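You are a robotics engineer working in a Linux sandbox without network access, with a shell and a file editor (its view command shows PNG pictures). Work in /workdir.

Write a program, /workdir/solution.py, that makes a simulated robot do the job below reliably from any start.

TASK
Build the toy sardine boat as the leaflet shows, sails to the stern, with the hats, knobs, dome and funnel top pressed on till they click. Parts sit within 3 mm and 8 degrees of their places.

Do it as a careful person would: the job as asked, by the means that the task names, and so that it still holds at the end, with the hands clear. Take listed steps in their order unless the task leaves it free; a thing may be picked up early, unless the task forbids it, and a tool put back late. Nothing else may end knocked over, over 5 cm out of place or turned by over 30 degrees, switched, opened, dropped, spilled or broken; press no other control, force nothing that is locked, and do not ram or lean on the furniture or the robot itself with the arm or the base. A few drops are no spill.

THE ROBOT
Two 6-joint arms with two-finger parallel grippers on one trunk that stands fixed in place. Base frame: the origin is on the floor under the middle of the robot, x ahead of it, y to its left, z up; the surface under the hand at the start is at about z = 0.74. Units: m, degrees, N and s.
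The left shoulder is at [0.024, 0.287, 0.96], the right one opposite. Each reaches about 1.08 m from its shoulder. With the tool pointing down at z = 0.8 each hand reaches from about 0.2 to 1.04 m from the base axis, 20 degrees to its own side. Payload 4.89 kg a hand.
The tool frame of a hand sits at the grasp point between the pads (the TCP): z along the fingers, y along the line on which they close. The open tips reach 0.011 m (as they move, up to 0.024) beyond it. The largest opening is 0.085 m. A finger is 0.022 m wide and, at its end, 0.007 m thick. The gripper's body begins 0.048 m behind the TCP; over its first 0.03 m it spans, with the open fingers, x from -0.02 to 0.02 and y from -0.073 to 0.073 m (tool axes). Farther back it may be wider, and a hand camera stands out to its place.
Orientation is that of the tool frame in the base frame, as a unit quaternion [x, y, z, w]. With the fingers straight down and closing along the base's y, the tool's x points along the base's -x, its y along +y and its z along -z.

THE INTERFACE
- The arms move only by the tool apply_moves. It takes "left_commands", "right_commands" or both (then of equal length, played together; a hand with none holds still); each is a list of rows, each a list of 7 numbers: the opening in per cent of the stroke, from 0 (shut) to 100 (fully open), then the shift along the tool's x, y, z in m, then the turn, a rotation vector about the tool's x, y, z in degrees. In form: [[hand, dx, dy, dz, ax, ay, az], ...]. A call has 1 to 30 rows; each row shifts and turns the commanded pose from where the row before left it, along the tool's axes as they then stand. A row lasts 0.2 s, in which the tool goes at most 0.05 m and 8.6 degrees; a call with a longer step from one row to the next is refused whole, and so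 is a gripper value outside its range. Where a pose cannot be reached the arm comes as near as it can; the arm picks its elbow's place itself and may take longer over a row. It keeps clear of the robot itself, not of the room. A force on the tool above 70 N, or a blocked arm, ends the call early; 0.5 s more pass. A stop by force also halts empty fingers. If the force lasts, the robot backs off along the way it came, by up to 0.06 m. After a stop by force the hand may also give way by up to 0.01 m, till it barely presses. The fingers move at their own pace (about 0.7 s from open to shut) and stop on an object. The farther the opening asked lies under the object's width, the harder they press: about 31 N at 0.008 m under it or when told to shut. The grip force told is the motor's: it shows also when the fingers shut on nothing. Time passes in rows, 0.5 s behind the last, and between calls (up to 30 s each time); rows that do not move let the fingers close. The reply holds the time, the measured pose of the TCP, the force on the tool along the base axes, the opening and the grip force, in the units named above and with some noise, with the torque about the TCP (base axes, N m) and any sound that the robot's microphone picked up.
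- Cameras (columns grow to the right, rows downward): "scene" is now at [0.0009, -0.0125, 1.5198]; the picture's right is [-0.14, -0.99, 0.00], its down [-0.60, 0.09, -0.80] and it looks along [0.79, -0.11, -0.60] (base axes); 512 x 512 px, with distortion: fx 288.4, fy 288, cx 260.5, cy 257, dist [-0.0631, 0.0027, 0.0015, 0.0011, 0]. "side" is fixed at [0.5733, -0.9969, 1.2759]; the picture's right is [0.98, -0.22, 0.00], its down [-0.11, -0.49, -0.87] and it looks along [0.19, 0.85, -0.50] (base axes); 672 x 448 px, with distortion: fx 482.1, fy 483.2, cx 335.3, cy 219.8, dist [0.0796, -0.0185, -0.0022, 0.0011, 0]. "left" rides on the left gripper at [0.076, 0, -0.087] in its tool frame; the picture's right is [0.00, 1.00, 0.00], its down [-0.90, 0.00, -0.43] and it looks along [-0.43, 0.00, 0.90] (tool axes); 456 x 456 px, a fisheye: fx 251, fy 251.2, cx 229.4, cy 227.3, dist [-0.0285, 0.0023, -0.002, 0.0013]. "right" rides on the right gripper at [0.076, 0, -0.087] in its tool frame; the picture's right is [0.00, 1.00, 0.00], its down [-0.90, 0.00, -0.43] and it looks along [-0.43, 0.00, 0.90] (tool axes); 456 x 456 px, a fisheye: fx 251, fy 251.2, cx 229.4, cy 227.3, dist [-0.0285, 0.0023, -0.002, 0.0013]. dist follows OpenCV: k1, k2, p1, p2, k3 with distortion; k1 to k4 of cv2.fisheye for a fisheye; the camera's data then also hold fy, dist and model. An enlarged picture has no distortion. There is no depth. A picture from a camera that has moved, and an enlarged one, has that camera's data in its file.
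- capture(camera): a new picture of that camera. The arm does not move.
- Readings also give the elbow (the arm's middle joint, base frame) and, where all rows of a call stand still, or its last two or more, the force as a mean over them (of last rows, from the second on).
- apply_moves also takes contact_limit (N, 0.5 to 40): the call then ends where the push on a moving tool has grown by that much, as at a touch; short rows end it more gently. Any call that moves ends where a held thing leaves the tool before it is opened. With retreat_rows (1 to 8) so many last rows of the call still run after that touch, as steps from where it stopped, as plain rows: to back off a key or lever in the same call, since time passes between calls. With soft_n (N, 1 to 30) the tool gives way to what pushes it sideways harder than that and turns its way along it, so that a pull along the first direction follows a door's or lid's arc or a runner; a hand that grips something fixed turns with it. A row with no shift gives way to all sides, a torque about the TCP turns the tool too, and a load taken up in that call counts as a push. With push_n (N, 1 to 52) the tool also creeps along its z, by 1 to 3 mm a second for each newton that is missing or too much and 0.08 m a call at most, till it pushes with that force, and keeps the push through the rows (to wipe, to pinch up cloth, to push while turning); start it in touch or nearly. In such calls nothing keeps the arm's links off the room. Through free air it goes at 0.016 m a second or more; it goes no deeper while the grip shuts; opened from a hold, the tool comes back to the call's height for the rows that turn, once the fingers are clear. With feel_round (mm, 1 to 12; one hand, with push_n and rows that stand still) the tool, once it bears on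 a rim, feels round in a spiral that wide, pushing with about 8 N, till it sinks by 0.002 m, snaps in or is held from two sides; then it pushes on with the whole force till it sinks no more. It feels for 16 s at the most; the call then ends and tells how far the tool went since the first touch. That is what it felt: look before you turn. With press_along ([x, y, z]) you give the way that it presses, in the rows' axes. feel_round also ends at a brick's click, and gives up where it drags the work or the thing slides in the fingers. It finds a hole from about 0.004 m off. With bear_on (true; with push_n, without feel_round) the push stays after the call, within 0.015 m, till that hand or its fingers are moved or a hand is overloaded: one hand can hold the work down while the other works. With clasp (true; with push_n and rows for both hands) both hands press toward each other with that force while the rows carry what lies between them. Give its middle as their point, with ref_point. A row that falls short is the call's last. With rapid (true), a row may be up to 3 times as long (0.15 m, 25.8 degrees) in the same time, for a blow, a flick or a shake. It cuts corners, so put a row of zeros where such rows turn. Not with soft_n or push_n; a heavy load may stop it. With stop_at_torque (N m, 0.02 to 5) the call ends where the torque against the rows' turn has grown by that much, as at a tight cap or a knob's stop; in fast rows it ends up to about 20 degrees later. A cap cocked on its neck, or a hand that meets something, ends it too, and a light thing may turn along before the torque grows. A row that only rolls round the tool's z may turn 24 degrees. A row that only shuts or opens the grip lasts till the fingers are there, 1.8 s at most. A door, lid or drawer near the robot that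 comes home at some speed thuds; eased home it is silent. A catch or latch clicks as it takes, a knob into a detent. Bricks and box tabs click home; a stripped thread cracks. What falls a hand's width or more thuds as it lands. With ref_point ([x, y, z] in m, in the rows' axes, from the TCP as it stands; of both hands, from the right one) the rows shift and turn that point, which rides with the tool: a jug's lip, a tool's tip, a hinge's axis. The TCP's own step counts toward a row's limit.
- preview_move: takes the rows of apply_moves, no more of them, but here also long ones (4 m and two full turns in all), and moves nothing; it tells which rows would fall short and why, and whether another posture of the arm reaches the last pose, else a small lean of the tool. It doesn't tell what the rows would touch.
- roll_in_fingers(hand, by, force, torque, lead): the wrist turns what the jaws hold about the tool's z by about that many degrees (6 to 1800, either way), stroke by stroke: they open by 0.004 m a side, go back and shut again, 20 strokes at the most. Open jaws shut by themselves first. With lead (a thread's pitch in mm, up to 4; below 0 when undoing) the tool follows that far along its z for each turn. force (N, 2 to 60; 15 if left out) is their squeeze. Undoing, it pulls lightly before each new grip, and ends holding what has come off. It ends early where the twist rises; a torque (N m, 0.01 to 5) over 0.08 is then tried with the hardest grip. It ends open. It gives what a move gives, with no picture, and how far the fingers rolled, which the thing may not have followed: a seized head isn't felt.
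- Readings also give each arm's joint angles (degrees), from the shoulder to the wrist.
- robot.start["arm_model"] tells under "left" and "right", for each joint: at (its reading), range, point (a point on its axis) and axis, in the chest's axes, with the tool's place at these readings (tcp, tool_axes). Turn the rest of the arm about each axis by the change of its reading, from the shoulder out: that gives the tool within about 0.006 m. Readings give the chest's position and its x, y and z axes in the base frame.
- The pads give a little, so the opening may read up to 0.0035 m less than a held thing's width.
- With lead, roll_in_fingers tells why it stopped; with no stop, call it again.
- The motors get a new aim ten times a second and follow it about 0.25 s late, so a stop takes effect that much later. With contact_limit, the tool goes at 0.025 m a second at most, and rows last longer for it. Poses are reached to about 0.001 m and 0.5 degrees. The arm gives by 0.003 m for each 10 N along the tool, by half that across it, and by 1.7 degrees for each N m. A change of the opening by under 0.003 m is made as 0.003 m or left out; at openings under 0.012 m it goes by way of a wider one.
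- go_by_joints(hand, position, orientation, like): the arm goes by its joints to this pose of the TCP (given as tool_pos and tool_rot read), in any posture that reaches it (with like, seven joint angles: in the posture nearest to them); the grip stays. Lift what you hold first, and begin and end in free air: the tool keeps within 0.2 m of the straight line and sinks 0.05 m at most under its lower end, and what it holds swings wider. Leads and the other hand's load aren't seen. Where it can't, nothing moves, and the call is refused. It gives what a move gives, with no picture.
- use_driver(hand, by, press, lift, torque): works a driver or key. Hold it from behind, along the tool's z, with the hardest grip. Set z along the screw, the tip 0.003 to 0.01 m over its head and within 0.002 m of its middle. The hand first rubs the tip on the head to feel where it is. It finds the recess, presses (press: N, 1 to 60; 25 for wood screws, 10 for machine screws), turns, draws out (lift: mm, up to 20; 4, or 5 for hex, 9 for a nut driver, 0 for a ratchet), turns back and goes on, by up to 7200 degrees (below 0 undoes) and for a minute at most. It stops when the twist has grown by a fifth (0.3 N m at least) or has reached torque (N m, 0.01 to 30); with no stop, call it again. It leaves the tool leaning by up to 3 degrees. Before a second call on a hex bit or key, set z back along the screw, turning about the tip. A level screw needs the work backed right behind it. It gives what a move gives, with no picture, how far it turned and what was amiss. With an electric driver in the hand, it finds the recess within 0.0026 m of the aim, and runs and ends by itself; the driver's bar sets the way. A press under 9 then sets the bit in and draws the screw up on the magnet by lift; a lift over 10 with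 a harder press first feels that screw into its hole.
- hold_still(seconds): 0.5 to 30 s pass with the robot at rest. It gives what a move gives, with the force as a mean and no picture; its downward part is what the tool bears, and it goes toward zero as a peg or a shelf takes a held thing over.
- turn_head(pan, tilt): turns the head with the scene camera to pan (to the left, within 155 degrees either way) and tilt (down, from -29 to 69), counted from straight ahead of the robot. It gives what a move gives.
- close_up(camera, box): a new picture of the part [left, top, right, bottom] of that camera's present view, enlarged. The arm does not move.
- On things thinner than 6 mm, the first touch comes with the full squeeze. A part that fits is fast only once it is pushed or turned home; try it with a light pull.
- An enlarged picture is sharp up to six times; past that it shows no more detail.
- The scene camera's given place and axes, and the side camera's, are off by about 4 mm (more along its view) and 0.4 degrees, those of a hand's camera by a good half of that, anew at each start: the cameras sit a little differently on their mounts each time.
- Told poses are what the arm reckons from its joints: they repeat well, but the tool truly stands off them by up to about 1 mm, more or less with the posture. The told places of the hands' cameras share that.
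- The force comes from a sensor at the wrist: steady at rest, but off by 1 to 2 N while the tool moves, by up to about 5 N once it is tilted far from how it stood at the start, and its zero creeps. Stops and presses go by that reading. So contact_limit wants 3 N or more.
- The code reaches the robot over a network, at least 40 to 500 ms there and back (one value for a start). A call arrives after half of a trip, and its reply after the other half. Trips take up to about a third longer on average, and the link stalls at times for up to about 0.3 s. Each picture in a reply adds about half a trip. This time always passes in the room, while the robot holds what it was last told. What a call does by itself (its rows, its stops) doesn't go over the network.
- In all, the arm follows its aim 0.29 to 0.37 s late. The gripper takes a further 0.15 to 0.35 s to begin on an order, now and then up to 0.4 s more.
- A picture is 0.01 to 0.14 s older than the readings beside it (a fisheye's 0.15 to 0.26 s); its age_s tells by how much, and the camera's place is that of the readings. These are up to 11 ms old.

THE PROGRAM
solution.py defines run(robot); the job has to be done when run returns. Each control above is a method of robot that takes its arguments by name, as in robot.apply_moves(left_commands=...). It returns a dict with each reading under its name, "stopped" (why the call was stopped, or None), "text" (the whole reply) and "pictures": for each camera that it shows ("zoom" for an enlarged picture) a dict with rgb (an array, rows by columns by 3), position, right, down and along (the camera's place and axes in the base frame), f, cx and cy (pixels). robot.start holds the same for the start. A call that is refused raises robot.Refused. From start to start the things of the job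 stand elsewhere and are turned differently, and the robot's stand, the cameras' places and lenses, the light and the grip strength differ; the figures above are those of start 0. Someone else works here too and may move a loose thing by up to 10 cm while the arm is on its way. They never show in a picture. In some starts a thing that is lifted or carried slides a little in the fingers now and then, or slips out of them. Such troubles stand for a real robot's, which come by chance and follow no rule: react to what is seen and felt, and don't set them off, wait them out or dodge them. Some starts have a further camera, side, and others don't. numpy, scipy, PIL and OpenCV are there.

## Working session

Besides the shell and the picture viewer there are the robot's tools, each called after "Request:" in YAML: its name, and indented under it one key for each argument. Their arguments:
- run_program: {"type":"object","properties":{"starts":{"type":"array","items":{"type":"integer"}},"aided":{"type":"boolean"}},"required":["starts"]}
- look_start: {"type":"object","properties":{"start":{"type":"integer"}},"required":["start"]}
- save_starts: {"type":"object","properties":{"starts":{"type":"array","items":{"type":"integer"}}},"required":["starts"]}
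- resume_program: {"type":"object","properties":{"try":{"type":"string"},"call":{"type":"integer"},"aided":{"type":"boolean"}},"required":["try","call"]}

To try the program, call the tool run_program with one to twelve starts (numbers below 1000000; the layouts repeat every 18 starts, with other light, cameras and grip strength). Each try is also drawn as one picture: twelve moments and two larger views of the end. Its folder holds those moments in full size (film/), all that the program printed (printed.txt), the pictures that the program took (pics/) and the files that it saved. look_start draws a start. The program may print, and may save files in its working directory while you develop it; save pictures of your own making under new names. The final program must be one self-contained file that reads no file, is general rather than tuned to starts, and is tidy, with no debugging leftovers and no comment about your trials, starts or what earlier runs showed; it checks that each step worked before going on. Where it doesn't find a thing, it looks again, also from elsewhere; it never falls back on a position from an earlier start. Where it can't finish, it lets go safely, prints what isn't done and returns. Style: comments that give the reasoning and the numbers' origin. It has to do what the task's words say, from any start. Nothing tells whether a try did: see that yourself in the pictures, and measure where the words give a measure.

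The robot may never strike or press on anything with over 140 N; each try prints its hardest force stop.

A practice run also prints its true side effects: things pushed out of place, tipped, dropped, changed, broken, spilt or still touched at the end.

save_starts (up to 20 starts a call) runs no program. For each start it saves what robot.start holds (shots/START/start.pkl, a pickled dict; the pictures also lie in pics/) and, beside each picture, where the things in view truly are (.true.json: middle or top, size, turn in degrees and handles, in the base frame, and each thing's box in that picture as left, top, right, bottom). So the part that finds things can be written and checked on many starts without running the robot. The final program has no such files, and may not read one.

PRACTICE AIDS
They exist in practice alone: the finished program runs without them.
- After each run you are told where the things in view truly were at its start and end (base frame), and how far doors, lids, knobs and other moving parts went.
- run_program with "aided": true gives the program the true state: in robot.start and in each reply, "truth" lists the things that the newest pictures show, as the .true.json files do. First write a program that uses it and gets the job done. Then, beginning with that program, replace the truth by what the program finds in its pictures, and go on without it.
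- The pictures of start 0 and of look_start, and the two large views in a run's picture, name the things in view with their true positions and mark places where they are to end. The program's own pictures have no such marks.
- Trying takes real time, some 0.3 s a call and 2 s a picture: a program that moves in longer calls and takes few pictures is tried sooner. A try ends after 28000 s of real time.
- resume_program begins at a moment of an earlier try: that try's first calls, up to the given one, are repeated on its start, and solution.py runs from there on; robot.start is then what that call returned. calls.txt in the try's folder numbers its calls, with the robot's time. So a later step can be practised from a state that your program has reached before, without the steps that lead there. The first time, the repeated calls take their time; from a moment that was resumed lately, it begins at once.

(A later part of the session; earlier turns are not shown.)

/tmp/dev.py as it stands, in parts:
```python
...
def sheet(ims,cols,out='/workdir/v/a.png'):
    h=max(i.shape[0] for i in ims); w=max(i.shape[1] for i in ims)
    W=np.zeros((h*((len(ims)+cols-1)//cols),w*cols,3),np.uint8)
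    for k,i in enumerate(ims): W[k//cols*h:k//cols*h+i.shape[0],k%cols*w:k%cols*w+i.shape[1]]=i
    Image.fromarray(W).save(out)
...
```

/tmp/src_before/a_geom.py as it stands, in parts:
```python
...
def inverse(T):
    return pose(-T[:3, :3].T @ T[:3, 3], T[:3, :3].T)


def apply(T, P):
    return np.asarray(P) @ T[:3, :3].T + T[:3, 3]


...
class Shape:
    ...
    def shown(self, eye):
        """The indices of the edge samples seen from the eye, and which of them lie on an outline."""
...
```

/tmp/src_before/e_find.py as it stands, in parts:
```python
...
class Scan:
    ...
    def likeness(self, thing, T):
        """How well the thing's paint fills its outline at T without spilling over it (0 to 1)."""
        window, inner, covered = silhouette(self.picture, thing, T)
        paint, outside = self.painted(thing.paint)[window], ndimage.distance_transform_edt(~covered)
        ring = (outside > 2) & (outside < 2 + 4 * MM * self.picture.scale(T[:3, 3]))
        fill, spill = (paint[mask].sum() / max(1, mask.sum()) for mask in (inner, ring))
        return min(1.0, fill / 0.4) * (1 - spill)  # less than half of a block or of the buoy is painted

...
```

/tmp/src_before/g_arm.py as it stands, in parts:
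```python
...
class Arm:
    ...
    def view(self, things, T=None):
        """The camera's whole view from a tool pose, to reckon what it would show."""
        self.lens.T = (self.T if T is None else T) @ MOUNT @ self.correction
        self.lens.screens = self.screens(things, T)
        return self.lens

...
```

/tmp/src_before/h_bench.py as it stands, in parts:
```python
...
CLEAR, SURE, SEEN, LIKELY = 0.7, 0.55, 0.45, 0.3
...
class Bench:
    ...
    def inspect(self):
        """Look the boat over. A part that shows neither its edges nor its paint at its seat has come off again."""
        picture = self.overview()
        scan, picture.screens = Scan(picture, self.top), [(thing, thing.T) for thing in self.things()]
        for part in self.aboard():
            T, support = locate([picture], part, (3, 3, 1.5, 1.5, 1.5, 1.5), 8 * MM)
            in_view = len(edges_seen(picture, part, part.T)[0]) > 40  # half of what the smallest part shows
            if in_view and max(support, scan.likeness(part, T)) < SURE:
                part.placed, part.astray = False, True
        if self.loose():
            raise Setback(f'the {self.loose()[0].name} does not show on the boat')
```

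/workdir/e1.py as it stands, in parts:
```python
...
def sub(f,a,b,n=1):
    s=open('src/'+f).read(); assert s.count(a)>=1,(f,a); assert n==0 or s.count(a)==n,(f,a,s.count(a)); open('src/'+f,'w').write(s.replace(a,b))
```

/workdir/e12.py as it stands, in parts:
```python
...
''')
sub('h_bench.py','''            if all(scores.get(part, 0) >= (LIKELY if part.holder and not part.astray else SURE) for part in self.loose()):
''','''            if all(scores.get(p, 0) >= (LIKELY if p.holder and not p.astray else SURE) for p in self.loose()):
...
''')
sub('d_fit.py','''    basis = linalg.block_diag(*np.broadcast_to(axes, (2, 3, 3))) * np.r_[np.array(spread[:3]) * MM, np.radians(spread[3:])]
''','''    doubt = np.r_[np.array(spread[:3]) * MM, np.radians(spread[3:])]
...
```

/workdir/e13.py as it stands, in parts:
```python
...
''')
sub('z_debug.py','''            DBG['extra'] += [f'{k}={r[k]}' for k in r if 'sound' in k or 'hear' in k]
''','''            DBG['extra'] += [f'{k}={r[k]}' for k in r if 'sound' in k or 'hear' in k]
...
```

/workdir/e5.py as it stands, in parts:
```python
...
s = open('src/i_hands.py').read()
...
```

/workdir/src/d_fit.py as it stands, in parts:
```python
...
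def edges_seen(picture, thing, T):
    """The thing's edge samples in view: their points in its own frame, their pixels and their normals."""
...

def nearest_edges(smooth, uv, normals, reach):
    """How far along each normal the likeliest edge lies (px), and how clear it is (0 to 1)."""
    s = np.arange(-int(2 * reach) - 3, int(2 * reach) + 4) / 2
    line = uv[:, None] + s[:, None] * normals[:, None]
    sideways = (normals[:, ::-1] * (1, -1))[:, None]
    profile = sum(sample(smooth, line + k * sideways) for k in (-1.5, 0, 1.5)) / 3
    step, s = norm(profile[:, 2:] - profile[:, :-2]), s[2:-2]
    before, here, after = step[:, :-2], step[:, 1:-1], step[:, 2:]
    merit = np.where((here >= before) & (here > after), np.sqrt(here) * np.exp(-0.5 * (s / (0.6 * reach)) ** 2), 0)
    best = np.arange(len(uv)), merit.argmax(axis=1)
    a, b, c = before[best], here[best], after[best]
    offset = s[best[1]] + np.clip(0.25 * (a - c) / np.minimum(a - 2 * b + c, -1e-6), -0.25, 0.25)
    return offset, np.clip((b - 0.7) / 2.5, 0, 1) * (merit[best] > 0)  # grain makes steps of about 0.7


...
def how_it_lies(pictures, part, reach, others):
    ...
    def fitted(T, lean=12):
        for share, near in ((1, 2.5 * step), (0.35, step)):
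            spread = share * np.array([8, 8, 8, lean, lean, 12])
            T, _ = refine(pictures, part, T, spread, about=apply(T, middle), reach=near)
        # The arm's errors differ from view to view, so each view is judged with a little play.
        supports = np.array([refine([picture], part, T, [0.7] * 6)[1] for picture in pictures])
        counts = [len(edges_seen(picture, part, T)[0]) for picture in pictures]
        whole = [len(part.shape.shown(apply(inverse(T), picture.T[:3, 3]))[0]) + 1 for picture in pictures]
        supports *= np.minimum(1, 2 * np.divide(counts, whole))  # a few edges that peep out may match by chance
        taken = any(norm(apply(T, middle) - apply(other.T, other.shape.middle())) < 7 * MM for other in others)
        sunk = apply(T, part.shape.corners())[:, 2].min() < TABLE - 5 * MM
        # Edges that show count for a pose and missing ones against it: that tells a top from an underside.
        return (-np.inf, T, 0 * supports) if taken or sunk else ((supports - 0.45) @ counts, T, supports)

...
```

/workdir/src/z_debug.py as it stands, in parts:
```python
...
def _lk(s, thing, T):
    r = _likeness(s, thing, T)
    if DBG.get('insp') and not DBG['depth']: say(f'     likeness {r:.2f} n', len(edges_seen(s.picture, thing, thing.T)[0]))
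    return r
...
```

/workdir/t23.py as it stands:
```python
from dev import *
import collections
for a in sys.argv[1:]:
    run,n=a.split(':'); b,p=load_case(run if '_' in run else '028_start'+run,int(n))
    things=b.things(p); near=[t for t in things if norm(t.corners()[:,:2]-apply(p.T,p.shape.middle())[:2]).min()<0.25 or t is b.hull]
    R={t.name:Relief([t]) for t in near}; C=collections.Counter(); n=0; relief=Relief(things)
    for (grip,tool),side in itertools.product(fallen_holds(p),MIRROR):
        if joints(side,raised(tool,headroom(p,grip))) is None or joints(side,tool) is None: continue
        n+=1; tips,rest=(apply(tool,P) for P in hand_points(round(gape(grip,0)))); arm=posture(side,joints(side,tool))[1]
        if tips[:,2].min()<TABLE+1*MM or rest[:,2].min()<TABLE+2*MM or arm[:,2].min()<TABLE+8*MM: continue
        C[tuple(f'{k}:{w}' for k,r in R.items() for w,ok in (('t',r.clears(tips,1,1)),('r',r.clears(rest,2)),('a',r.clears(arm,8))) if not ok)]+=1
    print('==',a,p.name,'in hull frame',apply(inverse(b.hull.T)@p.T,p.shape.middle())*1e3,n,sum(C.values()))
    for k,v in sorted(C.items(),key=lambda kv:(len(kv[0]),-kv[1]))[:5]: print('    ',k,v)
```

View /workdir/v/a.png

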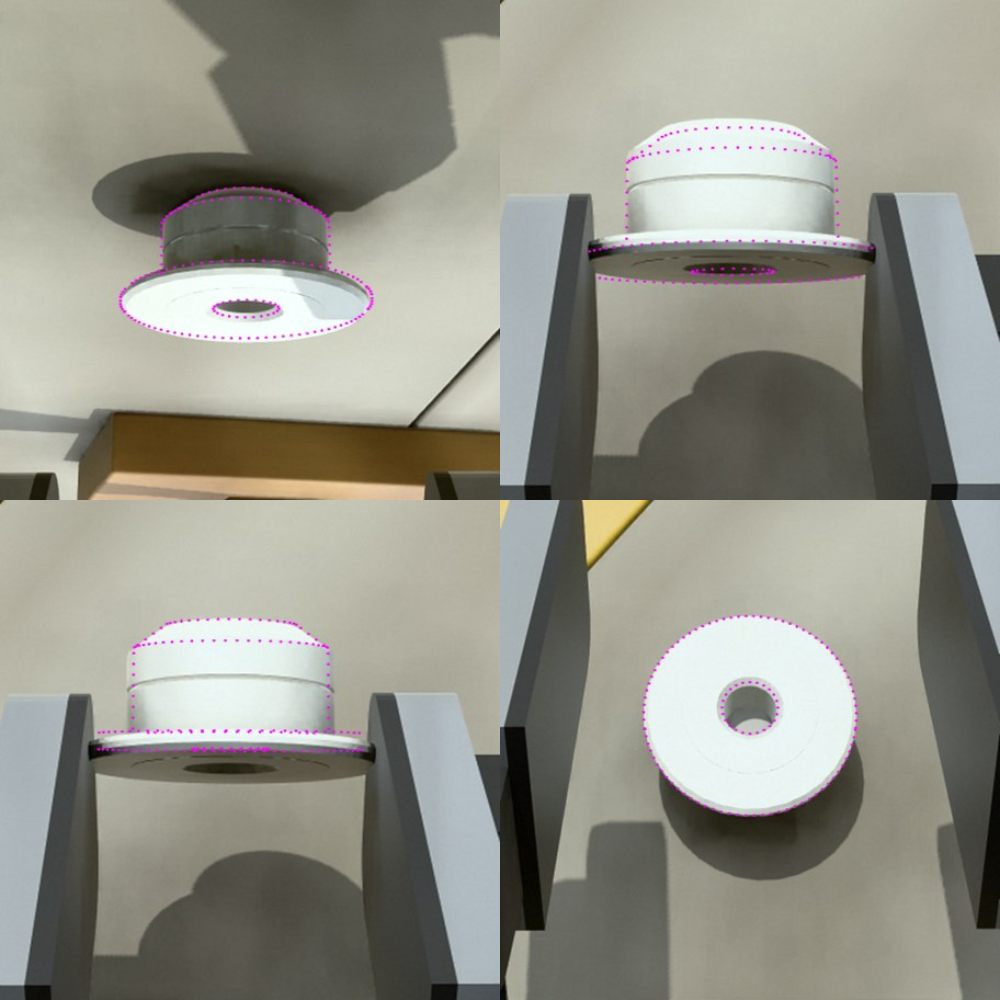

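```bash
cd /workdir; python3 - <<'E'
from e1 import sub
sub('d_fit.py','''        whole = [len(part.shape.shown(apply(inverse(T), picture.T[:3, 3]))[0]) + 1 for picture in pictures]
        supports *= np.minimum(1, 2 * np.divide(counts, whole))  # a few edges that peep out may match by chance
''','''        supports *= [min(1, 2 * exposure(picture, part, T)) for picture in pictures]  # a few edges match by chance
''')
sub('d_fit.py','''def nearest_edges(''','''def exposure(picture, thing, T):
    """The share of the thing's edges that other things leave in view."""
    whole, _ = thing.shape.shown(apply(inverse(T), picture.T[:3, 3]))
    return len(edges_seen(picture, thing, T)[0]) / max(len(whole), 1)


def nearest_edges(''')
sub('h_bench.py','''            in_view = len(edges_seen(picture, part, part.T)[0]) > 40  # half of what the smallest part shows
            if in_view and max(support, scan.likeness(part, T)) < SURE:
''','''            if exposure(picture, part, part.T) > 0.7 and max(support, scan.likeness(part, T)) < SURE:
''')
sub('z_debug.py',"n', len(edges_seen(s.picture, thing, thing.T)[0]))","exposure {exposure(s.picture, thing, thing.T):.2f}')")
E
awk 'length>120' src/[a-y]_*.py; timeout 300 python3 t9.py 028_start227:38 028_start228:52 028_start224:111; ./mk.sh
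```

```text
028_start227:38 radar dome off 22 -> 0.0 axis 0 [0.62 0.15 0.38] 7
028_start228:52 funnel top off 5 -> 0.0 axis 0 [0.71 0.76 0.64] 7
028_start224:111 white hat off 1 -> 0.0 axis 0 [0.86 0.81 0.61] 9
2422 solution.py
```

Request:
run_program:
  starts: [233,234,235,236,237,238,239,240,241,242,243,244]

```text
start 233: the program ran to its end; ended at 962 s after 390 calls; force stops 0; side effects: none; picture: runs/035_start233/film.png
truly, at the start (base frame, m): boat hull middle [0.852, 0.052, 0.805], turned 83.0 degrees; boat cabin middle [0.663, 0.209, 0.752], turned 35.0 degrees; boat wheelhouse middle [0.988, 0.094, 0.751], turned -101.0 degrees; wheelhouse roof middle [0.819, 0.585, 0.744], turned 16.0 degrees; boat funnel middle [1.023, 0.386, 0.753], turned -121.0 degrees; red boat lamp middle [0.764, 0.33, 0.749], turned 12.0 degrees; green boat lamp middle [0.736, 0.191, 0.749], turned 16.0 degrees; boat lifebuoy middle [0.655, 0.093, 0.744], turned -77.0 degrees; sardine block middle [0.984, -0.024, 0.749], turned 58.0 degrees; sardine block middle [0.682, -0.267, 0.749], turned -134.0 degrees; toy skipper middle [0.732, -0.177, 0.764], turned -127.0 degrees; toy deckhand middle [0.756, -0.318, 0.764], turned -1.0 degrees; main sail middle [0.93, -0.291, 0.844], turned -151.0 degrees; mizzen sail middle [0.899, 0.309, 0.82], turned 162.0 degrees; funnel top middle [0.73, -0.005, 0.746], turned 179.0 degrees; radar dome middle [0.803, 0.409, 0.751], turned -50.0 degrees
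truly, at the end (base frame, m): boat hull middle [0.852, 0.053, 0.805], turned 83.0 degrees; boat cabin middle [0.845, -0.006, 0.794], turned -97.0 degrees; boat wheelhouse middle [0.845, -0.006, 0.817], turned -96.0 degrees; wheelhouse roof middle [0.845, -0.007, 0.832], turned -97.0 degrees; boat funnel middle [0.843, -0.025, 0.849], turned -146.0 degrees; red boat lamp middle [0.826, 0.153, 0.791], turned 8.0 degrees; green boat lamp middle [0.901, 0.143, 0.791], turned 16.0 degrees; boat lifebuoy middle [0.871, 0.202, 0.786], turned -23.0 degrees; sardine block middle [0.858, 0.101, 0.791], turned 83.0 degrees; sardine block middle [0.854, 0.064, 0.791], turned 83.0 degrees; toy skipper middle [0.869, -0.084, 0.806], turned -33.0 degrees; toy deckhand middle [0.803, -0.076, 0.806], turned 37.0 degrees; main sail middle [0.858, 0.102, 0.874], turned 83.0 degrees; mizzen sail middle [0.828, -0.148, 0.85], turned 83.0 degrees; funnel top middle [0.843, -0.025, 0.868], turned -172.0 degrees; radar dome middle [0.847, 0.012, 0.847], turned -102.0 degrees
The boat is built.

start 234: the program ran to its end; ended at 922 s after 409 calls; force stops 0; side effects: none; picture: runs/035_start234/film.png
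truly, at the start (base frame, m): boat hull middle [0.863, -0.107, 0.805], turned 83.0 degrees; boat cabin middle [0.729, 0.347, 0.752], turned -113.0 degrees; boat wheelhouse middle [0.661, 0.097, 0.751], turned 71.0 degrees; wheelhouse roof middle [0.894, 0.432, 0.744], turned 19.0 degrees; boat funnel middle [0.998, 0.006, 0.753], turned 25.0 degrees; red boat lamp middle [0.711, -0.015, 0.749], turned -17.0 degrees; green boat lamp middle [0.69, -0.321, 0.749], turned 142.0 degrees; boat lifebuoy middle [0.68, -0.27, 0.744], turned -88.0 degrees; sardine block middle [0.738, -0.146, 0.749], turned -7.0 degrees; sardine block middle [0.717, -0.418, 0.749], turned 18.0 degrees; toy skipper middle [0.654, -0.565, 0.764], turned 73.0 degrees; toy deckhand middle [0.866, -0.541, 0.764], turned 128.0 degrees; main sail middle [0.866, -0.419, 0.844], turned 171.0 degrees; mizzen sail middle [0.896, 0.172, 0.82], turned 180.0 degrees; funnel top middle [0.744, 0.068, 0.746], turned 173.0 degrees; radar dome middle [0.706, -0.065, 0.751], turned -72.0 degrees
truly, at the end (base frame, m): boat hull middle [0.863, -0.107, 0.805], turned 83.0 degrees; boat cabin middle [0.855, -0.166, 0.794], turned -97.0 degrees; boat wheelhouse middle [0.855, -0.167, 0.817], turned 83.0 degrees; wheelhouse roof middle [0.855, -0.166, 0.832], turned 83.0 degrees; boat funnel middle [0.853, -0.185, 0.849], turned 94.0 degrees; red boat lamp middle [0.837, -0.007, 0.791], turned -22.0 degrees; green boat lamp middle [0.912, -0.017, 0.791], turned 175.0 degrees; boat lifebuoy middle [0.881, 0.042, 0.786], turned -96.0 degrees; sardine block middle [0.868, -0.059, 0.791], turned 83.0 degrees; sardine block middle [0.864, -0.095, 0.791], turned 82.0 degrees; toy skipper middle [0.878, -0.243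, 0.806], turned 20.0 degrees; toy deckhand middle [0.813, -0.236, 0.806], turned -178.0 degrees; main sail middle [0.87, -0.058, 0.874], turned 83.0 degrees; mizzen sail middle [0.837, -0.308, 0.85], turned 83.0 degrees; funnel top middle [0.853, -0.185, 0.868], turned 148.0 degrees; radar dome middle [0.857, -0.148, 0.847], turned -52.0 degrees
Setback: the mizzen sail, as it is held, cannot be brought to its place.
The boat is built.

start 235: the program ran to its end; ended at 952 s after 398 calls; force stops 0; side effects: none; picture: runs/035_start235/film.png
truly, at the start (base frame, m): boat hull middle [0.925, -0.091, 0.805], turned -83.0 degrees; boat cabin middle [0.708, 0.332, 0.752], turned 102.0 degrees; boat wheelhouse middle [0.921, 0.407, 0.751], turned -106.0 degrees; wheelhouse roof middle [0.722, 0.124, 0.744], turned 42.0 degrees; boat funnel middle [0.777, 0.364, 0.753], turned -176.0 degrees; red boat lamp middle [0.988, 0.199, 0.749], turned 94.0 degrees; green boat lamp middle [0.689, -0.168, 0.749], turned 4.0 degrees; boat lifebuoy middle [0.746, -0.251, 0.744], turned 68.0 degrees; sardine block middle [0.746, -0.022, 0.749], turned 101.0 degrees; sardine block middle [0.644, -0.263, 0.749], turned 85.0 degrees; toy skipper middle [0.855, -0.557, 0.764], turned 147.0 degrees; toy deckhand middle [0.675, -0.551, 0.764], turned 44.0 degrees; main sail middle [0.805, -0.368, 0.844], turned -161.0 degrees; mizzen sail middle [0.856, 0.271, 0.82], turned 172.0 degrees; funnel top middle [0.718, 0.416, 0.746], turned -116.0 degrees; radar dome middle [0.793, 0.199, 0.751], turned -70.0 degrees
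truly, at the end (base frame, m): boat hull middle [0.924, -0.091, 0.805], turned -82.0 degrees; boat cabin middle [0.916, -0.031, 0.794], turned 98.0 degrees; boat wheelhouse middle [0.916, -0.032, 0.817], turned -82.0 degrees; wheelhouse roof middle [0.916, -0.031, 0.832], turned 98.0 degrees; boat funnel middle [0.914, -0.012, 0.849], turned 143.0 degrees; red boat lamp middle [0.975, -0.181, 0.791], turned 61.0 degrees; green boat lamp middle [0.899, -0.191, 0.791], turned 8.0 degrees; boat lifebuoy middle [0.944, -0.24, 0.786], turned 30.0 degrees; sardine block middle [0.931, -0.139, 0.791], turned -83.0 degrees; sardine block middle [0.926, -0.102, 0.791], turned -82.0 degrees; toy skipper middle [0.874, 0.037, 0.806], turned 140.0 degrees; toy deckhand middle [0.939, 0.047, 0.806], turned -112.0 degrees; main sail middle [0.931, -0.14, 0.874], turned -83.0 degrees; mizzen sail middle [0.899, 0.111, 0.85], turned -82.0 degrees; funnel top middle [0.914, -0.012, 0.868], turned -155.0 degrees; radar dome middle [0.919, -0.05, 0.847], turned -58.0 degrees
Setback: the funnel top, as it is held, cannot be brought to its place.
The boat is built.

start 236: the program ran to its end; ended at 902 s after 435 calls; force stops 0; side effects: none; picture: runs/035_start236/film.png
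truly, at the start (base frame, m): boat hull middle [0.905, 0.232, 0.805], turned 92.0 degrees; boat cabin middle [0.674, 0.704, 0.752], turned 74.0 degrees; boat wheelhouse middle [0.983, 0.598, 0.751], turned -141.0 degrees; wheelhouse roof middle [0.788, 0.605, 0.744], turned 21.0 degrees; boat funnel middle [0.751, 0.201, 0.753], turned -106.0 degrees; red boat lamp middle [0.762, 0.51, 0.749], turned 144.0 degrees; green boat lamp middle [0.71, 0.035, 0.749], turned 115.0 degrees; boat lifebuoy middle [0.736, 0.415, 0.744], turned 64.0 degrees; sardine block middle [0.974, -0.088, 0.749], turned -83.0 degrees; sardine block middle [0.774, 0.283, 0.749], turned 12.0 degrees; toy skipper middle [0.673, -0.02, 0.764], turned -117.0 degrees; toy deckhand middle [1.005, -0.013, 0.764], turned 160.0 degrees; main sail middle [0.864, -0.107, 0.844], turned 175.0 degrees; mizzen sail middle [0.863, 0.493, 0.82], turned 176.0 degrees; funnel top middle [0.654, 0.491, 0.746], turned -120.0 degrees; radar dome middle [0.746, 0.153, 0.751], turned 20.0 degrees
truly, at the end (base frame, m): boat hull middle [0.905, 0.235, 0.805], turned 92.0 degrees; boat cabin middle [0.908, 0.175, 0.794], turned -88.0 degrees; boat wheelhouse middle [0.907, 0.175, 0.817], turned 92.0 degrees; wheelhouse roof middle [0.907, 0.175, 0.832], turned -88.0 degrees; boat funnel middle [0.909, 0.156, 0.849], turned -162.0 degrees; red boat lamp middle [0.863, 0.328, 0.791], turned 123.0 degrees; green boat lamp middle [0.939, 0.332, 0.791], turned 94.0 degrees; boat lifebuoy middle [0.899, 0.385, 0.786], turned 96.0 degrees; sardine block middle [0.905, 0.246, 0.791], turned -88.0 degrees; sardine block middle [0.903, 0.284, 0.791], turned -88.0 degrees; toy skipper middle [0.944, 0.102, 0.806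], turned -163.0 degrees; toy deckhand middle [0.878, 0.099, 0.806], turned 167.0 degrees; main sail middle [0.903, 0.284, 0.874], turned 92.0 degrees; mizzen sail middle [0.913, 0.032, 0.85], turned 92.0 degrees; funnel top middle [0.908, 0.156, 0.868], turned -124.0 degrees; radar dome middle [0.907, 0.194, 0.847], turned 2.0 degrees
The boat is built.

start 237: the program ran to its end; ended at 1058 s after 436 calls; force stops 0; side effects: none; picture: runs/035_start237/film.png
truly, at the start (base frame, m): boat hull middle [0.888, 0.026, 0.805], turned -89.0 degrees; boat cabin middle [0.707, 0.129, 0.752], turned 107.0 degrees; boat wheelhouse middle [1.009, 0.389, 0.751], turned 171.0 degrees; wheelhouse roof middle [0.873, 0.449, 0.744], turned -142.0 degrees; boat funnel middle [0.757, 0.266, 0.753], turned 158.0 degrees; red boat lamp middle [0.675, -0.049, 0.749], turned -149.0 degrees; green boat lamp middle [0.741, -0.301, 0.749], turned -166.0 degrees; boat lifebuoy middle [0.724, -0.092, 0.744], turned -25.0 degrees; sardine block middle [0.989, -0.272, 0.749], turned -11.0 degrees; sardine block middle [0.686, -0.311, 0.749], turned 100.0 degrees; toy skipper middle [0.658, -0.189, 0.764], turned 71.0 degrees; toy deckhand middle [0.745, -0.368, 0.764], turned -28.0 degrees; main sail middle [0.875, -0.32, 0.844], turned 173.0 degrees; mizzen sail middle [0.823, 0.336, 0.82], turned 170.0 degrees; funnel top middle [0.91, 0.288, 0.746], turned -135.0 degrees; radar dome middle [0.74, 0.036, 0.751], turned -176.0 degrees
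truly, at the end (base frame, m): boat hull middle [0.888, 0.026, 0.805], turned -89.0 degrees; boat cabin middle [0.886, 0.086, 0.794], turned 91.0 degrees; boat wheelhouse middle [0.886, 0.087, 0.817], turned 91.0 degrees; wheelhouse roof middle [0.886, 0.087, 0.832], turned 91.0 degrees; boat funnel middle [0.886, 0.105, 0.849], turned 157.0 degrees; red boat lamp middle [0.928, -0.069, 0.791], turned -147.0 degrees; green boat lamp middle [0.852, -0.07, 0.791], turned -110.0 degrees; boat lifebuoy middle [0.89, -0.124, 0.786], turned 7.0 degrees; sardine block middle [0.889, -0.023, 0.791], turned -89.0 degrees; sardine block middle [0.888, 0.015, 0.791], turned -89.0 degrees; toy skipper middle [0.852, 0.16, 0.806], turned 29.0 degrees; toy deckhand middle [0.918, 0.162, 0.806], turned -57.0 degrees; main sail middle [0.89, -0.023, 0.874], turned -89.0 degrees; mizzen sail middle [0.883, 0.229, 0.85], turned -89.0 degrees; funnel top middle [0.886, 0.105, 0.868], turned -87.0 degrees; radar dome middle [0.887, 0.067, 0.847], turned 138.0 degrees
Setback: the red hat is not where it was seen.
The boat is built.

start 238: the program ran to its end; ended at 778 s after 371 calls; force stops 0; side effects: none; picture: runs/035_start238/film.png
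truly, at the start (base frame, m): boat hull middle [0.872, -0.046, 0.805], turned -92.0 degrees; boat cabin middle [0.672, 0.267, 0.752], turned -50.0 degrees; boat wheelhouse middle [0.69, 0.385, 0.751], turned 27.0 degrees; wheelhouse roof middle [0.81, 0.384, 0.744], turned 166.0 degrees; boat funnel middle [0.868, 0.525, 0.753], turned 102.0 degrees; red boat lamp middle [0.736, -0.125, 0.749], turned -18.0 degrees; green boat lamp middle [0.69, 0.01, 0.749], turned -22.0 degrees; boat lifebuoy middle [0.762, 0.007, 0.744], turned 1.0 degrees; sardine block middle [0.706, -0.192, 0.749], turned -111.0 degrees; sardine block middle [0.745, 0.089, 0.749], turned 63.0 degrees; toy skipper middle [0.93, -0.478, 0.764], turned 68.0 degrees; toy deckhand middle [0.803, -0.41, 0.764], turned -174.0 degrees; main sail middle [0.992, -0.382, 0.844], turned -157.0 degrees; mizzen sail middle [0.877, 0.275, 0.82], turned 167.0 degrees; funnel top middle [0.899, 0.205, 0.746], turned -67.0 degrees; radar dome middle [0.669, 0.156, 0.751], turned 16.0 degrees
truly, at the end (base frame, m): boat hull middle [0.873, -0.044, 0.805], turned -92.0 degrees; boat cabin middle [0.874, 0.017, 0.794], turned -92.0 degrees; boat wheelhouse middle [0.875, 0.017, 0.817], turned -92.0 degrees; wheelhouse roof middle [0.875, 0.017, 0.832], turned 88.0 degrees; boat funnel middle [0.875, 0.035, 0.849], turned 74.0 degrees; red boat lamp middle [0.907, -0.141, 0.791], turned -22.0 degrees; green boat lamp middle [0.831, -0.139, 0.791], turned -31.0 degrees; boat lifebuoy middle [0.868, -0.195, 0.786], turned 29.0 degrees; sardine block middle [0.871, -0.093, 0.791], turned -92.0 degrees; sardine block middle [0.873, -0.055, 0.791], turned 88.0 degrees; toy skipper middle [0.844, 0.091, 0.806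], turned 46.0 degrees; toy deckhand middle [0.91, 0.089, 0.806], turned -177.0 degrees; main sail middle [0.87, -0.093, 0.874], turned -92.0 degrees; mizzen sail middle [0.879, 0.159, 0.85], turned -92.0 degrees; funnel top middle [0.875, 0.035, 0.868], turned -173.0 degrees; radar dome middle [0.874, -0.003, 0.847], turned 31.0 degrees
The boat is built.

start 239: the program ran to its end; ended at 994 s after 380 calls; force stops 0; side effects: none; picture: runs/035_start239/film.png
truly, at the start (base frame, m): boat hull middle [0.93, 0.043, 0.805], turned -94.0 degrees; boat cabin middle [0.924, 0.461, 0.752], turned 37.0 degrees; boat wheelhouse middle [0.745, 0.29, 0.751], turned -156.0 degrees; wheelhouse roof middle [0.67, 0.421, 0.744], turned -164.0 degrees; boat funnel middle [0.736, 0.212, 0.753], turned -44.0 degrees; red boat lamp middle [0.85, 0.373, 0.749], turned 131.0 degrees; green boat lamp middle [0.797, 0.158, 0.749], turned -164.0 degrees; boat lifebuoy middle [0.738, 0.156, 0.744], turned 1.0 degrees; sardine block middle [0.754, -0.364, 0.749], turned 159.0 degrees; sardine block middle [0.954, -0.239, 0.749], turned 154.0 degrees; toy skipper middle [0.759, 0.057, 0.764], turned 175.0 degrees; toy deckhand middle [0.722, -0.052, 0.764], turned -26.0 degrees; main sail middle [0.788, -0.28, 0.844], turned 149.0 degrees; mizzen sail middle [0.974, 0.352, 0.82], turned -176.0 degrees; funnel top middle [0.679, 0.163, 0.746], turned 5.0 degrees; radar dome middle [0.807, -0.091, 0.751], turned -55.0 degrees
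truly, at the end (base frame, m): boat hull middle [0.93, 0.043, 0.805], turned -94.0 degrees; boat cabin middle [0.934, 0.103, 0.794], turned 86.0 degrees; boat wheelhouse middle [0.934, 0.103, 0.817], turned -94.0 degrees; wheelhouse roof middle [0.934, 0.103, 0.832], turned -94.0 degrees; boat funnel middle [0.936, 0.122, 0.849], turned -64.0 degrees; red boat lamp middle [0.96, -0.055, 0.791], turned 97.0 degrees; green boat lamp middle [0.884, -0.05, 0.791], turned 171.0 degrees; boat lifebuoy middle [0.918, -0.107, 0.786], turned 10.0 degrees; sardine block middle [0.926, -0.006, 0.791], turned -94.0 degrees; sardine block middle [0.928, 0.032, 0.791], turned -94.0 degrees; toy skipper middle [0.906, 0.179, 0.806], turned 112.0 degrees; toy deckhand middle [0.973, 0.175, 0.806], turned -78.0 degrees; main sail middle [0.926, -0.006, 0.874], turned -94.0 degrees; mizzen sail middle [0.945, 0.245, 0.85], turned -94.0 degrees; funnel top middle [0.936, 0.122, 0.868], turned 1.0 degrees; radar dome middle [0.933, 0.084, 0.847], turned -103.0 degrees
Setback: the blue knob is not where it was seen.
The boat is built.

start 240: the program ran to its end; ended at 1900 s after 728 calls; force stops 0; side effects: none; picture: runs/035_start240/film.png
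truly, at the start (base frame, m): boat hull middle [0.893, 0.074, 0.805], turned -91.0 degrees; boat cabin middle [0.711, 0.509, 0.752], turned -117.0 degrees; boat wheelhouse middle [1.052, 0.423, 0.751], turned -125.0 degrees; wheelhouse roof middle [0.707, 0.119, 0.744], turned 24.0 degrees; boat funnel middle [0.798, 0.53, 0.753], turned 31.0 degrees; red boat lamp middle [0.686, 0.244, 0.749], turned -136.0 degrees; green boat lamp middle [0.768, -0.066, 0.749], turned -114.0 degrees; boat lifebuoy middle [0.737, -0.015, 0.744], turned -110.0 degrees; sardine block middle [0.837, -0.257, 0.749], turned 91.0 degrees; sardine block middle [0.801, -0.192, 0.749], turned 79.0 degrees; toy skipper middle [0.717, -0.279, 0.764], turned 11.0 degrees; toy deckhand middle [0.801, 0.006, 0.764], turned 1.0 degrees; main sail middle [0.938, -0.354, 0.844], turned -157.0 degrees; mizzen sail middle [0.852, 0.354, 0.82], turned 167.0 degrees; funnel top middle [0.751, 0.217, 0.746], turned -112.0 degrees; radar dome middle [0.773, 0.429, 0.751], turned 34.0 degrees
truly, at the end (base frame, m): boat hull middle [0.893, 0.074, 0.805], turned -91.0 degrees; boat cabin middle [0.893, 0.134, 0.794], turned 89.0 degrees; boat wheelhouse middle [0.893, 0.134, 0.817], turned -91.0 degrees; wheelhouse roof middle [0.894, 0.135, 0.832], turned -91.0 degrees; boat funnel middle [0.895, 0.153, 0.849], turned -3.0 degrees; red boat lamp middle [0.93, -0.022, 0.791], turned -150.0 degrees; green boat lamp middle [0.853, -0.022, 0.791], turned -118.0 degrees; boat lifebuoy middle [0.891, -0.076, 0.786], turned -80.0 degrees; sardine block middle [0.894, 0.063, 0.791], turned -91.0 degrees; sardine block middle [0.892, 0.025, 0.791], turned 89.0 degrees; toy skipper middle [0.862, 0.209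, 0.806], turned 10.0 degrees; toy deckhand middle [0.928, 0.208, 0.806], turned 42.0 degrees; main sail middle [0.893, 0.025, 0.874], turned -91.0 degrees; mizzen sail middle [0.896, 0.277, 0.85], turned -91.0 degrees; funnel top middle [0.894, 0.153, 0.868], turned -106.0 degrees; radar dome middle [0.894, 0.115, 0.847], turned -25.0 degrees
Setback: the cabin has slipped.
Setback: the main sail has slipped.
Setback: the main sail is not where it was seen.
Setback: the gold knob has slipped.
Setback: the gold knob is not where it was seen.
Setback: no grip takes the gold knob on from where it is.
Setback: the gold knob is not where it was seen.
Setback: the gold knob is not where it was seen.
Setback: the gold knob is not where it was seen.
Setback: the gold knob is not where it was seen.
Setback: the gold knob is not where it was seen.
Setback: no grip takes the gold knob on from where it is.
Setback: the gold knob is not where it was seen.
Not done, these parts are not on the boat: gold knob

start 241: the program ran to its end; ended at 976 s after 400 calls; force stops 0; side effects: none; picture: runs/035_start241/film.png
truly, at the start (base frame, m): boat hull middle [0.947, 0.143, 0.805], turned 93.0 degrees; boat cabin middle [0.746, 0.524, 0.752], turned 15.0 degrees; boat wheelhouse middle [0.719, 0.385, 0.751], turned 159.0 degrees; wheelhouse roof middle [0.858, 0.529, 0.744], turned -153.0 degrees; boat funnel middle [0.794, 0.038, 0.753], turned -8.0 degrees; red boat lamp middle [0.802, 0.213, 0.749], turned -21.0 degrees; green boat lamp middle [0.716, 0.237, 0.749], turned 41.0 degrees; boat lifebuoy middle [0.717, 0.142, 0.744], turned -93.0 degrees; sardine block middle [0.84, -0.131, 0.749], turned 39.0 degrees; sardine block middle [0.905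, -0.335, 0.749], turned -27.0 degrees; toy skipper middle [0.778, -0.406, 0.764], turned -157.0 degrees; toy deckhand middle [0.84, 0.121, 0.764], turned 35.0 degrees; main sail middle [1.012, -0.182, 0.844], turned 145.0 degrees; mizzen sail middle [0.878, 0.403, 0.82], turned 168.0 degrees; funnel top middle [0.747, 0.62, 0.746], turned -88.0 degrees; radar dome middle [0.705, 0.307, 0.751], turned 86.0 degrees
truly, at the end (base frame, m): boat hull middle [0.946, 0.142, 0.805], turned 93.0 degrees; boat cabin middle [0.949, 0.082, 0.794], turned 92.0 degrees; boat wheelhouse middle [0.948, 0.083, 0.817], turned 92.0 degrees; wheelhouse roof middle [0.948, 0.083, 0.832], turned -87.0 degrees; boat funnel middle [0.949, 0.063, 0.849], turned -17.0 degrees; red boat lamp middle [0.904, 0.237, 0.791], turned -12.0 degrees; green boat lamp middle [0.98, 0.24, 0.791], turned 30.0 degrees; boat lifebuoy middle [0.94, 0.292, 0.786], turned -30.0 degrees; sardine block middle [0.946, 0.153, 0.791], turned -88.0 degrees; sardine block middle [0.944, 0.191, 0.791], turned -88.0 degrees; toy skipper middle [0.985, 0.01, 0.806], turned -99.0 degrees; toy deckhand middle [0.919, 0.007, 0.806], turned 49.0 degrees; main sail middle [0.945, 0.192, 0.874], turned 93.0 degrees; mizzen sail middle [0.955, -0.061, 0.85], turned 93.0 degrees; funnel top middle [0.95, 0.063, 0.868], turned -151.0 degrees; radar dome middle [0.948, 0.101, 0.847], turned 31.0 degrees
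Setback: the fore sardine block is not where it was seen.
The boat is built.

start 242: the program ran to its end; ended at 776 s after 356 calls; force stops 0; side effects: none; picture: runs/035_start242/film.png
truly, at the start (base frame, m): boat hull middle [0.902, 0.122, 0.805], turned -94.0 degrees; boat cabin middle [0.719, 0.438, 0.752], turned 173.0 degrees; boat wheelhouse middle [0.721, 0.152, 0.751], turned -113.0 degrees; wheelhouse roof middle [0.704, 0.275, 0.744], turned 45.0 degrees; boat funnel middle [0.735, 0.565, 0.753], turned 170.0 degrees; red boat lamp middle [0.788, 0.375, 0.749], turned 111.0 degrees; green boat lamp middle [0.659, 0.135, 0.749], turned -127.0 degrees; boat lifebuoy middle [0.701, 0.03, 0.744], turned 31.0 degrees; sardine block middle [0.734, -0.271, 0.749], turned 13.0 degrees; sardine block middle [0.711, -0.075, 0.749], turned 152.0 degrees; toy skipper middle [0.797, -0.006, 0.764], turned -29.0 degrees; toy deckhand middle [0.72, -0.368, 0.764], turned -37.0 degrees; main sail middle [0.938, -0.174, 0.844], turned 170.0 degrees; mizzen sail middle [0.855, 0.447, 0.82], turned 159.0 degrees; funnel top middle [0.913, 0.527, 0.746], turned 176.0 degrees; radar dome middle [0.679, 0.373, 0.751], turned -72.0 degrees
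truly, at the end (base frame, m): boat hull middle [0.902, 0.122, 0.805], turned -94.0 degrees; boat cabin middle [0.906, 0.181, 0.794], turned 86.0 degrees; boat wheelhouse middle [0.906, 0.182, 0.817], turned 86.0 degrees; wheelhouse roof middle [0.906, 0.181, 0.832], turned 86.0 degrees; boat funnel middle [0.907, 0.201, 0.849], turned 130.0 degrees; red boat lamp middle [0.934, 0.023, 0.791], turned 82.0 degrees; green boat lamp middle [0.857, 0.028, 0.791], turned -136.0 degrees; boat lifebuoy middle [0.892, -0.027, 0.786], turned -91.0 degrees; sardine block middle [0.899, 0.074, 0.791], turned -93.0 degrees; sardine block middle [0.901, 0.111, 0.791], turned 86.0 degrees; toy skipper middle [0.878, 0.258, 0.806], turned -97.0 degrees; toy deckhand middle [0.944, 0.254, 0.806], turned -90.0 degrees; main sail middle [0.899, 0.073, 0.874], turned -94.0 degrees; mizzen sail middle [0.915, 0.324, 0.85], turned -95.0 degrees; funnel top middle [0.907, 0.201, 0.868], turned 158.0 degrees; radar dome middle [0.904, 0.163, 0.847], turned -139.0 degrees
The boat is built.

start 243: the program ran to its end; ended at 1299 s after 421 calls; force stops 0; side effects: none; picture: runs/035_start243/film.png
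truly, at the start (base frame, m): boat hull middle [0.914, 0.073, 0.805], turned -73.0 degrees; boat cabin middle [0.709, 0.373, 0.752], turned 94.0 degrees; boat wheelhouse middle [0.738, 0.117, 0.751], turned -158.0 degrees; wheelhouse roof middle [0.807, 0.391, 0.744], turned -79.0 degrees; boat funnel middle [0.693, 0.508, 0.753], turned -91.0 degrees; red boat lamp middle [0.678, 0.185, 0.749], turned -66.0 degrees; green boat lamp middle [0.712, -0.242, 0.749], turned -77.0 degrees; boat lifebuoy middle [0.71, -0.152, 0.744], turned -38.0 degrees; sardine block middle [0.755, -0.321, 0.749], turned 58.0 degrees; sardine block middle [0.851, -0.191, 0.749], turned 43.0 degrees; toy skipper middle [0.746, -0.05, 0.764], turned 163.0 degrees; toy deckhand middle [0.67, -0.352, 0.764], turned 22.0 degrees; main sail middle [1.042, -0.204, 0.844], turned -142.0 degrees; mizzen sail middle [0.957, 0.365, 0.82], turned -154.0 degrees; funnel top middle [0.637, 0.311, 0.746], turned -124.0 degrees; radar dome middle [0.718, 0.007, 0.751], turned 136.0 degrees
truly, at the end (base frame, m): boat hull middle [0.914, 0.073, 0.805], turned -73.0 degrees; boat cabin middle [0.897, 0.131, 0.794], turned 107.0 degrees; boat wheelhouse middle [0.897, 0.131, 0.817], turned 107.0 degrees; wheelhouse roof middle [0.897, 0.131, 0.832], turned -73.0 degrees; boat funnel middle [0.891, 0.149, 0.849], turned -132.0 degrees; red boat lamp middle [0.979, -0.008, 0.791], turned -77.0 degrees; green boat lamp middle [0.906, -0.03, 0.791], turned -69.0 degrees; boat lifebuoy middle [0.958, -0.071, 0.786], turned 8.0 degrees; sardine block middle [0.918, 0.062, 0.791], turned 107.0 degrees; sardine block middle [0.929, 0.027, 0.791], turned 107.0 degrees; toy skipper middle [0.843, 0.192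, 0.806], turned 136.0 degrees; toy deckhand middle [0.907, 0.212, 0.806], turned 24.0 degrees; main sail middle [1.042, -0.204, 0.844], turned -142.0 degrees; mizzen sail middle [0.957, 0.365, 0.82], turned -154.0 degrees; funnel top middle [0.891, 0.149, 0.868], turned -143.0 degrees; radar dome middle [0.902, 0.112, 0.847], turned 152.0 degrees
Setback: the white hat has slipped.
Setback: no grip takes the white hat on from where it is.
Setback: no grip takes the white hat on from where it is.
Setback: no grip takes the white hat on from where it is.
Setback: no grip takes the white hat on from where it is.
Setback: no grip takes the white hat on from where it is.
Setback: no grip takes the white hat on from where it is.
Setback: no grip takes the white hat on from where it is.
Setback: no grip takes the white hat on from where it is.
Setback: no grip takes the white hat on from where it is.
Not done, these parts are not on the boat: white hat, red hat, mizzen sail, main sail, blue knob, gold knob

start 244: the program ran to its end; ended at 1136 s after 465 calls; force stops 0; side effects: none; picture: runs/035_start244/film.png
truly, at the start (base frame, m): boat hull middle [0.942, -0.003, 0.805], turned -90.0 degrees; boat cabin middle [1.007, 0.363, 0.752], turned 5.0 degrees; boat wheelhouse middle [0.752, -0.025, 0.751], turned -85.0 degrees; wheelhouse roof middle [0.772, 0.377, 0.744], turned -136.0 degrees; boat funnel middle [0.717, 0.275, 0.753], turned -126.0 degrees; red boat lamp middle [0.768, 0.264, 0.749], turned 141.0 degrees; green boat lamp middle [0.76, -0.158, 0.749], turned -61.0 degrees; boat lifebuoy middle [0.702, -0.273, 0.744], turned -134.0 degrees; sardine block middle [0.696, -0.146, 0.749], turned -63.0 degrees; sardine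 block middle [0.821, -0.127, 0.749], turned 125.0 degrees; toy skipper middle [0.771, -0.285, 0.764], turned 66.0 degrees; toy deckhand middle [0.996, -0.24, 0.764], turned 129.0 degrees; main sail middle [0.953, -0.351, 0.844], turned -160.0 degrees; mizzen sail middle [0.768, 0.196, 0.82], turned -175.0 degrees; funnel top middle [0.645, 0.018, 0.746], turned -143.0 degrees; radar dome middle [0.846, -0.057, 0.751], turned -50.0 degrees
truly, at the end (base frame, m): boat hull middle [0.942, -0.003, 0.805], turned -90.0 degrees; boat cabin middle [0.942, 0.058, 0.794], turned -90.0 degrees; boat wheelhouse middle [0.942, 0.058, 0.817], turned -90.0 degrees; wheelhouse roof middle [0.942, 0.058, 0.832], turned -90.0 degrees; boat funnel middle [0.942, 0.076, 0.849], turned -136.0 degrees; red boat lamp middle [0.98, -0.099, 0.791], turned 154.0 degrees; green boat lamp middle [0.903, -0.099, 0.791], turned -51.0 degrees; boat lifebuoy middle [0.942, -0.153, 0.786], turned 107.0 degrees; sardine block middle [0.942, -0.051, 0.791], turned -90.0 degrees; sardine block middle [0.941, -0.014, 0.791], turned -90.0 degrees; toy skipper middle [0.91, 0.132, 0.806], turned 67.0 degrees; toy deckhand middle [0.976, 0.132, 0.806], turned 117.0 degrees; main sail middle [0.942, -0.052, 0.874], turned -90.0 degrees; mizzen sail middle [0.943, 0.2, 0.85], turned -90.0 degrees; funnel top middle [0.943, 0.076, 0.868], turned -146.0 degrees; radar dome middle [0.942, 0.038, 0.847], turned 16.0 degrees
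Setback: the aft sardine block is not where it was seen.
Setback: the aft sardine block, as it is held, cannot be brought to its place.
Setback: the aft sardine block has slipped.
The boat is built.
```

```bash
cd /workdir; for s in 240 243; do echo "### $s"; grep -E "^(==|SETBACK|ERROR| pick|   examine| put on)|STOP|NEWKEY" runs/035_start$s/log.txt | cut -c1-200 | awk '/== gold knob|== white hat/{if(('$s'==240 && /gold/)||('$s'==243))f=1} f' | head -$((s==240?42:12)); done
```

```text
### 240
== gold knob call 452 t=1879
 pick gold knob right [ 0.  15.   1.5  0.   0. ] tw 0 pitch 15 at [1014.4 -281.3  740. ] call 452
 put on main sail call 459
     STOP stopped in row 11 (right hand): the held thing left the tool; the commanded pose is now the measured one call 460 open 0.0208 0.0 [0.4195, 0.6003, 1.0005] [0.9309, -0.0798, 0.9905]
SETBACK the gold knob has slipped call 460
== gold knob call 484 t=1952
   examine gold knob guess [1170.8  688.8  747.8] is [1170.1  699.4  764.7] axis [-0. 79. 62.] tilt 52 s= [43.  3.] f156
SETBACK the gold knob is not where it was seen call 488
== gold knob call 512 t=2016
   examine gold knob guess [919.3 -94.2 747.6] is [923.  -92.1 747.3] axis [  0.   0. 100.] tilt 0 s= [100. 100.  98.] f164
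SETBACK no grip takes the gold knob on from where it is call 519
== gold knob call 543 t=2093
   examine gold knob guess [1172.3 -631.5  747.8] is [1162.9 -622.7  761.9] axis [ -0. 100.   2.] tilt 89 s= [ 7. 43.] f172
SETBACK the gold knob is not where it was seen call 548
== gold knob call 572 t=2158
   examine gold knob guess [847.3 263.9 790.6] is [854.5 243.5 770.2] axis [ 84. -15.  52.] tilt 58 s= [0. 0. 0.] f180
SETBACK the gold knob is not where it was seen call 579
== gold knob call 595 t=2211
   examine gold knob guess [ 908.4 -107.6  789.5] is [883.1 -86.5 784.2] axis [ -0.  -0. 100.] tilt 0 s= [ 0. 16. 36.] f185
SETBACK the gold knob is not where it was seen call 603
== gold knob call 627 t=2286
   examine gold knob guess [831.1 227.7 790. ] is [853.7 206.5 783.1] axis [24.  4. 97.] tilt 14 s= [0. 0. 0.] f193
SETBACK the gold knob is not where it was seen call 635
== gold knob call 659 t=2359
   examine gold knob guess [868.8 263.5 789.7] is [898.8 257.1 787.5] axis [  2.  35. -94.] tilt 159 s= [0. 0. 0.] f201
SETBACK the gold knob is not where it was seen call 665
== gold knob call 689 t=2430
   examine gold knob guess [919.6 -94.  747.6] is [923.  -92.  747.3] axis [ -0.  -0. 100.] tilt 0 s= [100. 100. 100.] f209
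SETBACK no grip takes the gold knob on from where it is call 698
== gold knob call 722 t=2510
   examine gold knob guess [1170.7  688.8  747.8] is [1166.8  698.5  766.1] axis [ -0. -99. -11.] tilt 96 s= [20. 17.] f217
SETBACK the gold knob is not where it was seen call 726
### 243
== white hat call 267 t=962
 pick white hat right [ 0.  17.6  2.5  0.   0. ] tw 0 pitch 25 at [ 885.  -285.7  740. ] call 267
 put on skipper call 274
     STOP stopped in row 12 (right hand): the held thing left the tool; the commanded pose is now the measured one call 275 open 0.0276 0.0 [0.4196, 0.5997, 1.0013] [0.916, 0.0092, 0.8889]
SETBACK the white hat has slipped call 275
== white hat call 283 t=1040
   examine white hat guess [918.  -10.3 787.5] is [914.7 -10.4 787.6] axis [  0.  -0. 100.] tilt 0 s= [76. 82. 93.] f068
SETBACK no grip takes the white hat on from where it is call 290
== white hat call 299 t=1196
   examine white hat guess [918.  -10.4 787.5] is [914.8 -10.2 787.5] axis [  0.  -0. 100.] tilt 0 s= [82. 84. 88.] f071
SETBACK no grip takes the white hat on from where it is call 306
== white hat call 315 t=1342
```

```bash
cd /workdir; timeout 300 python3 t23.py 035_start240:164 035_start243:68; python3 - <<'E'
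from dev import *
ims=[np.array(Image.open(f'runs/035_start{r}/f{n:03d}.jpg')) for r,n in (('240',164),('243',68))]
sheet([cv2.resize(i,(1200,400)) for i in ims],1)
E
```

```text
== 035_start240:164 gold knob in hull frame [165.46  31.51 -35.1 ] 509 243
     ('hull:t', 'hull:r') 4
     ('hull:t', 'hull:r', 'lifebuoy:r') 18
     ('hull:t', 'hull:r', 'lifebuoy:t') 15
     ('hull:t', 'hull:r', 'lifebuoy:t', 'lifebuoy:r') 95
     ('hull:t', 'hull:r', 'lifebuoy:r', 'main sail:r') 16
== 035_start243:68 white hat in hull frame [ 79.95 -25.57   5.61] 9516 9235
     ('hull:t',) 1100
     ('hull:t', 'green lamp:t') 553
     ('hull:t', 'fore sardine block:t') 356
     ('hull:t', 'hull:r') 60
     ('hull:t', 'lifebuoy:r') 16
```

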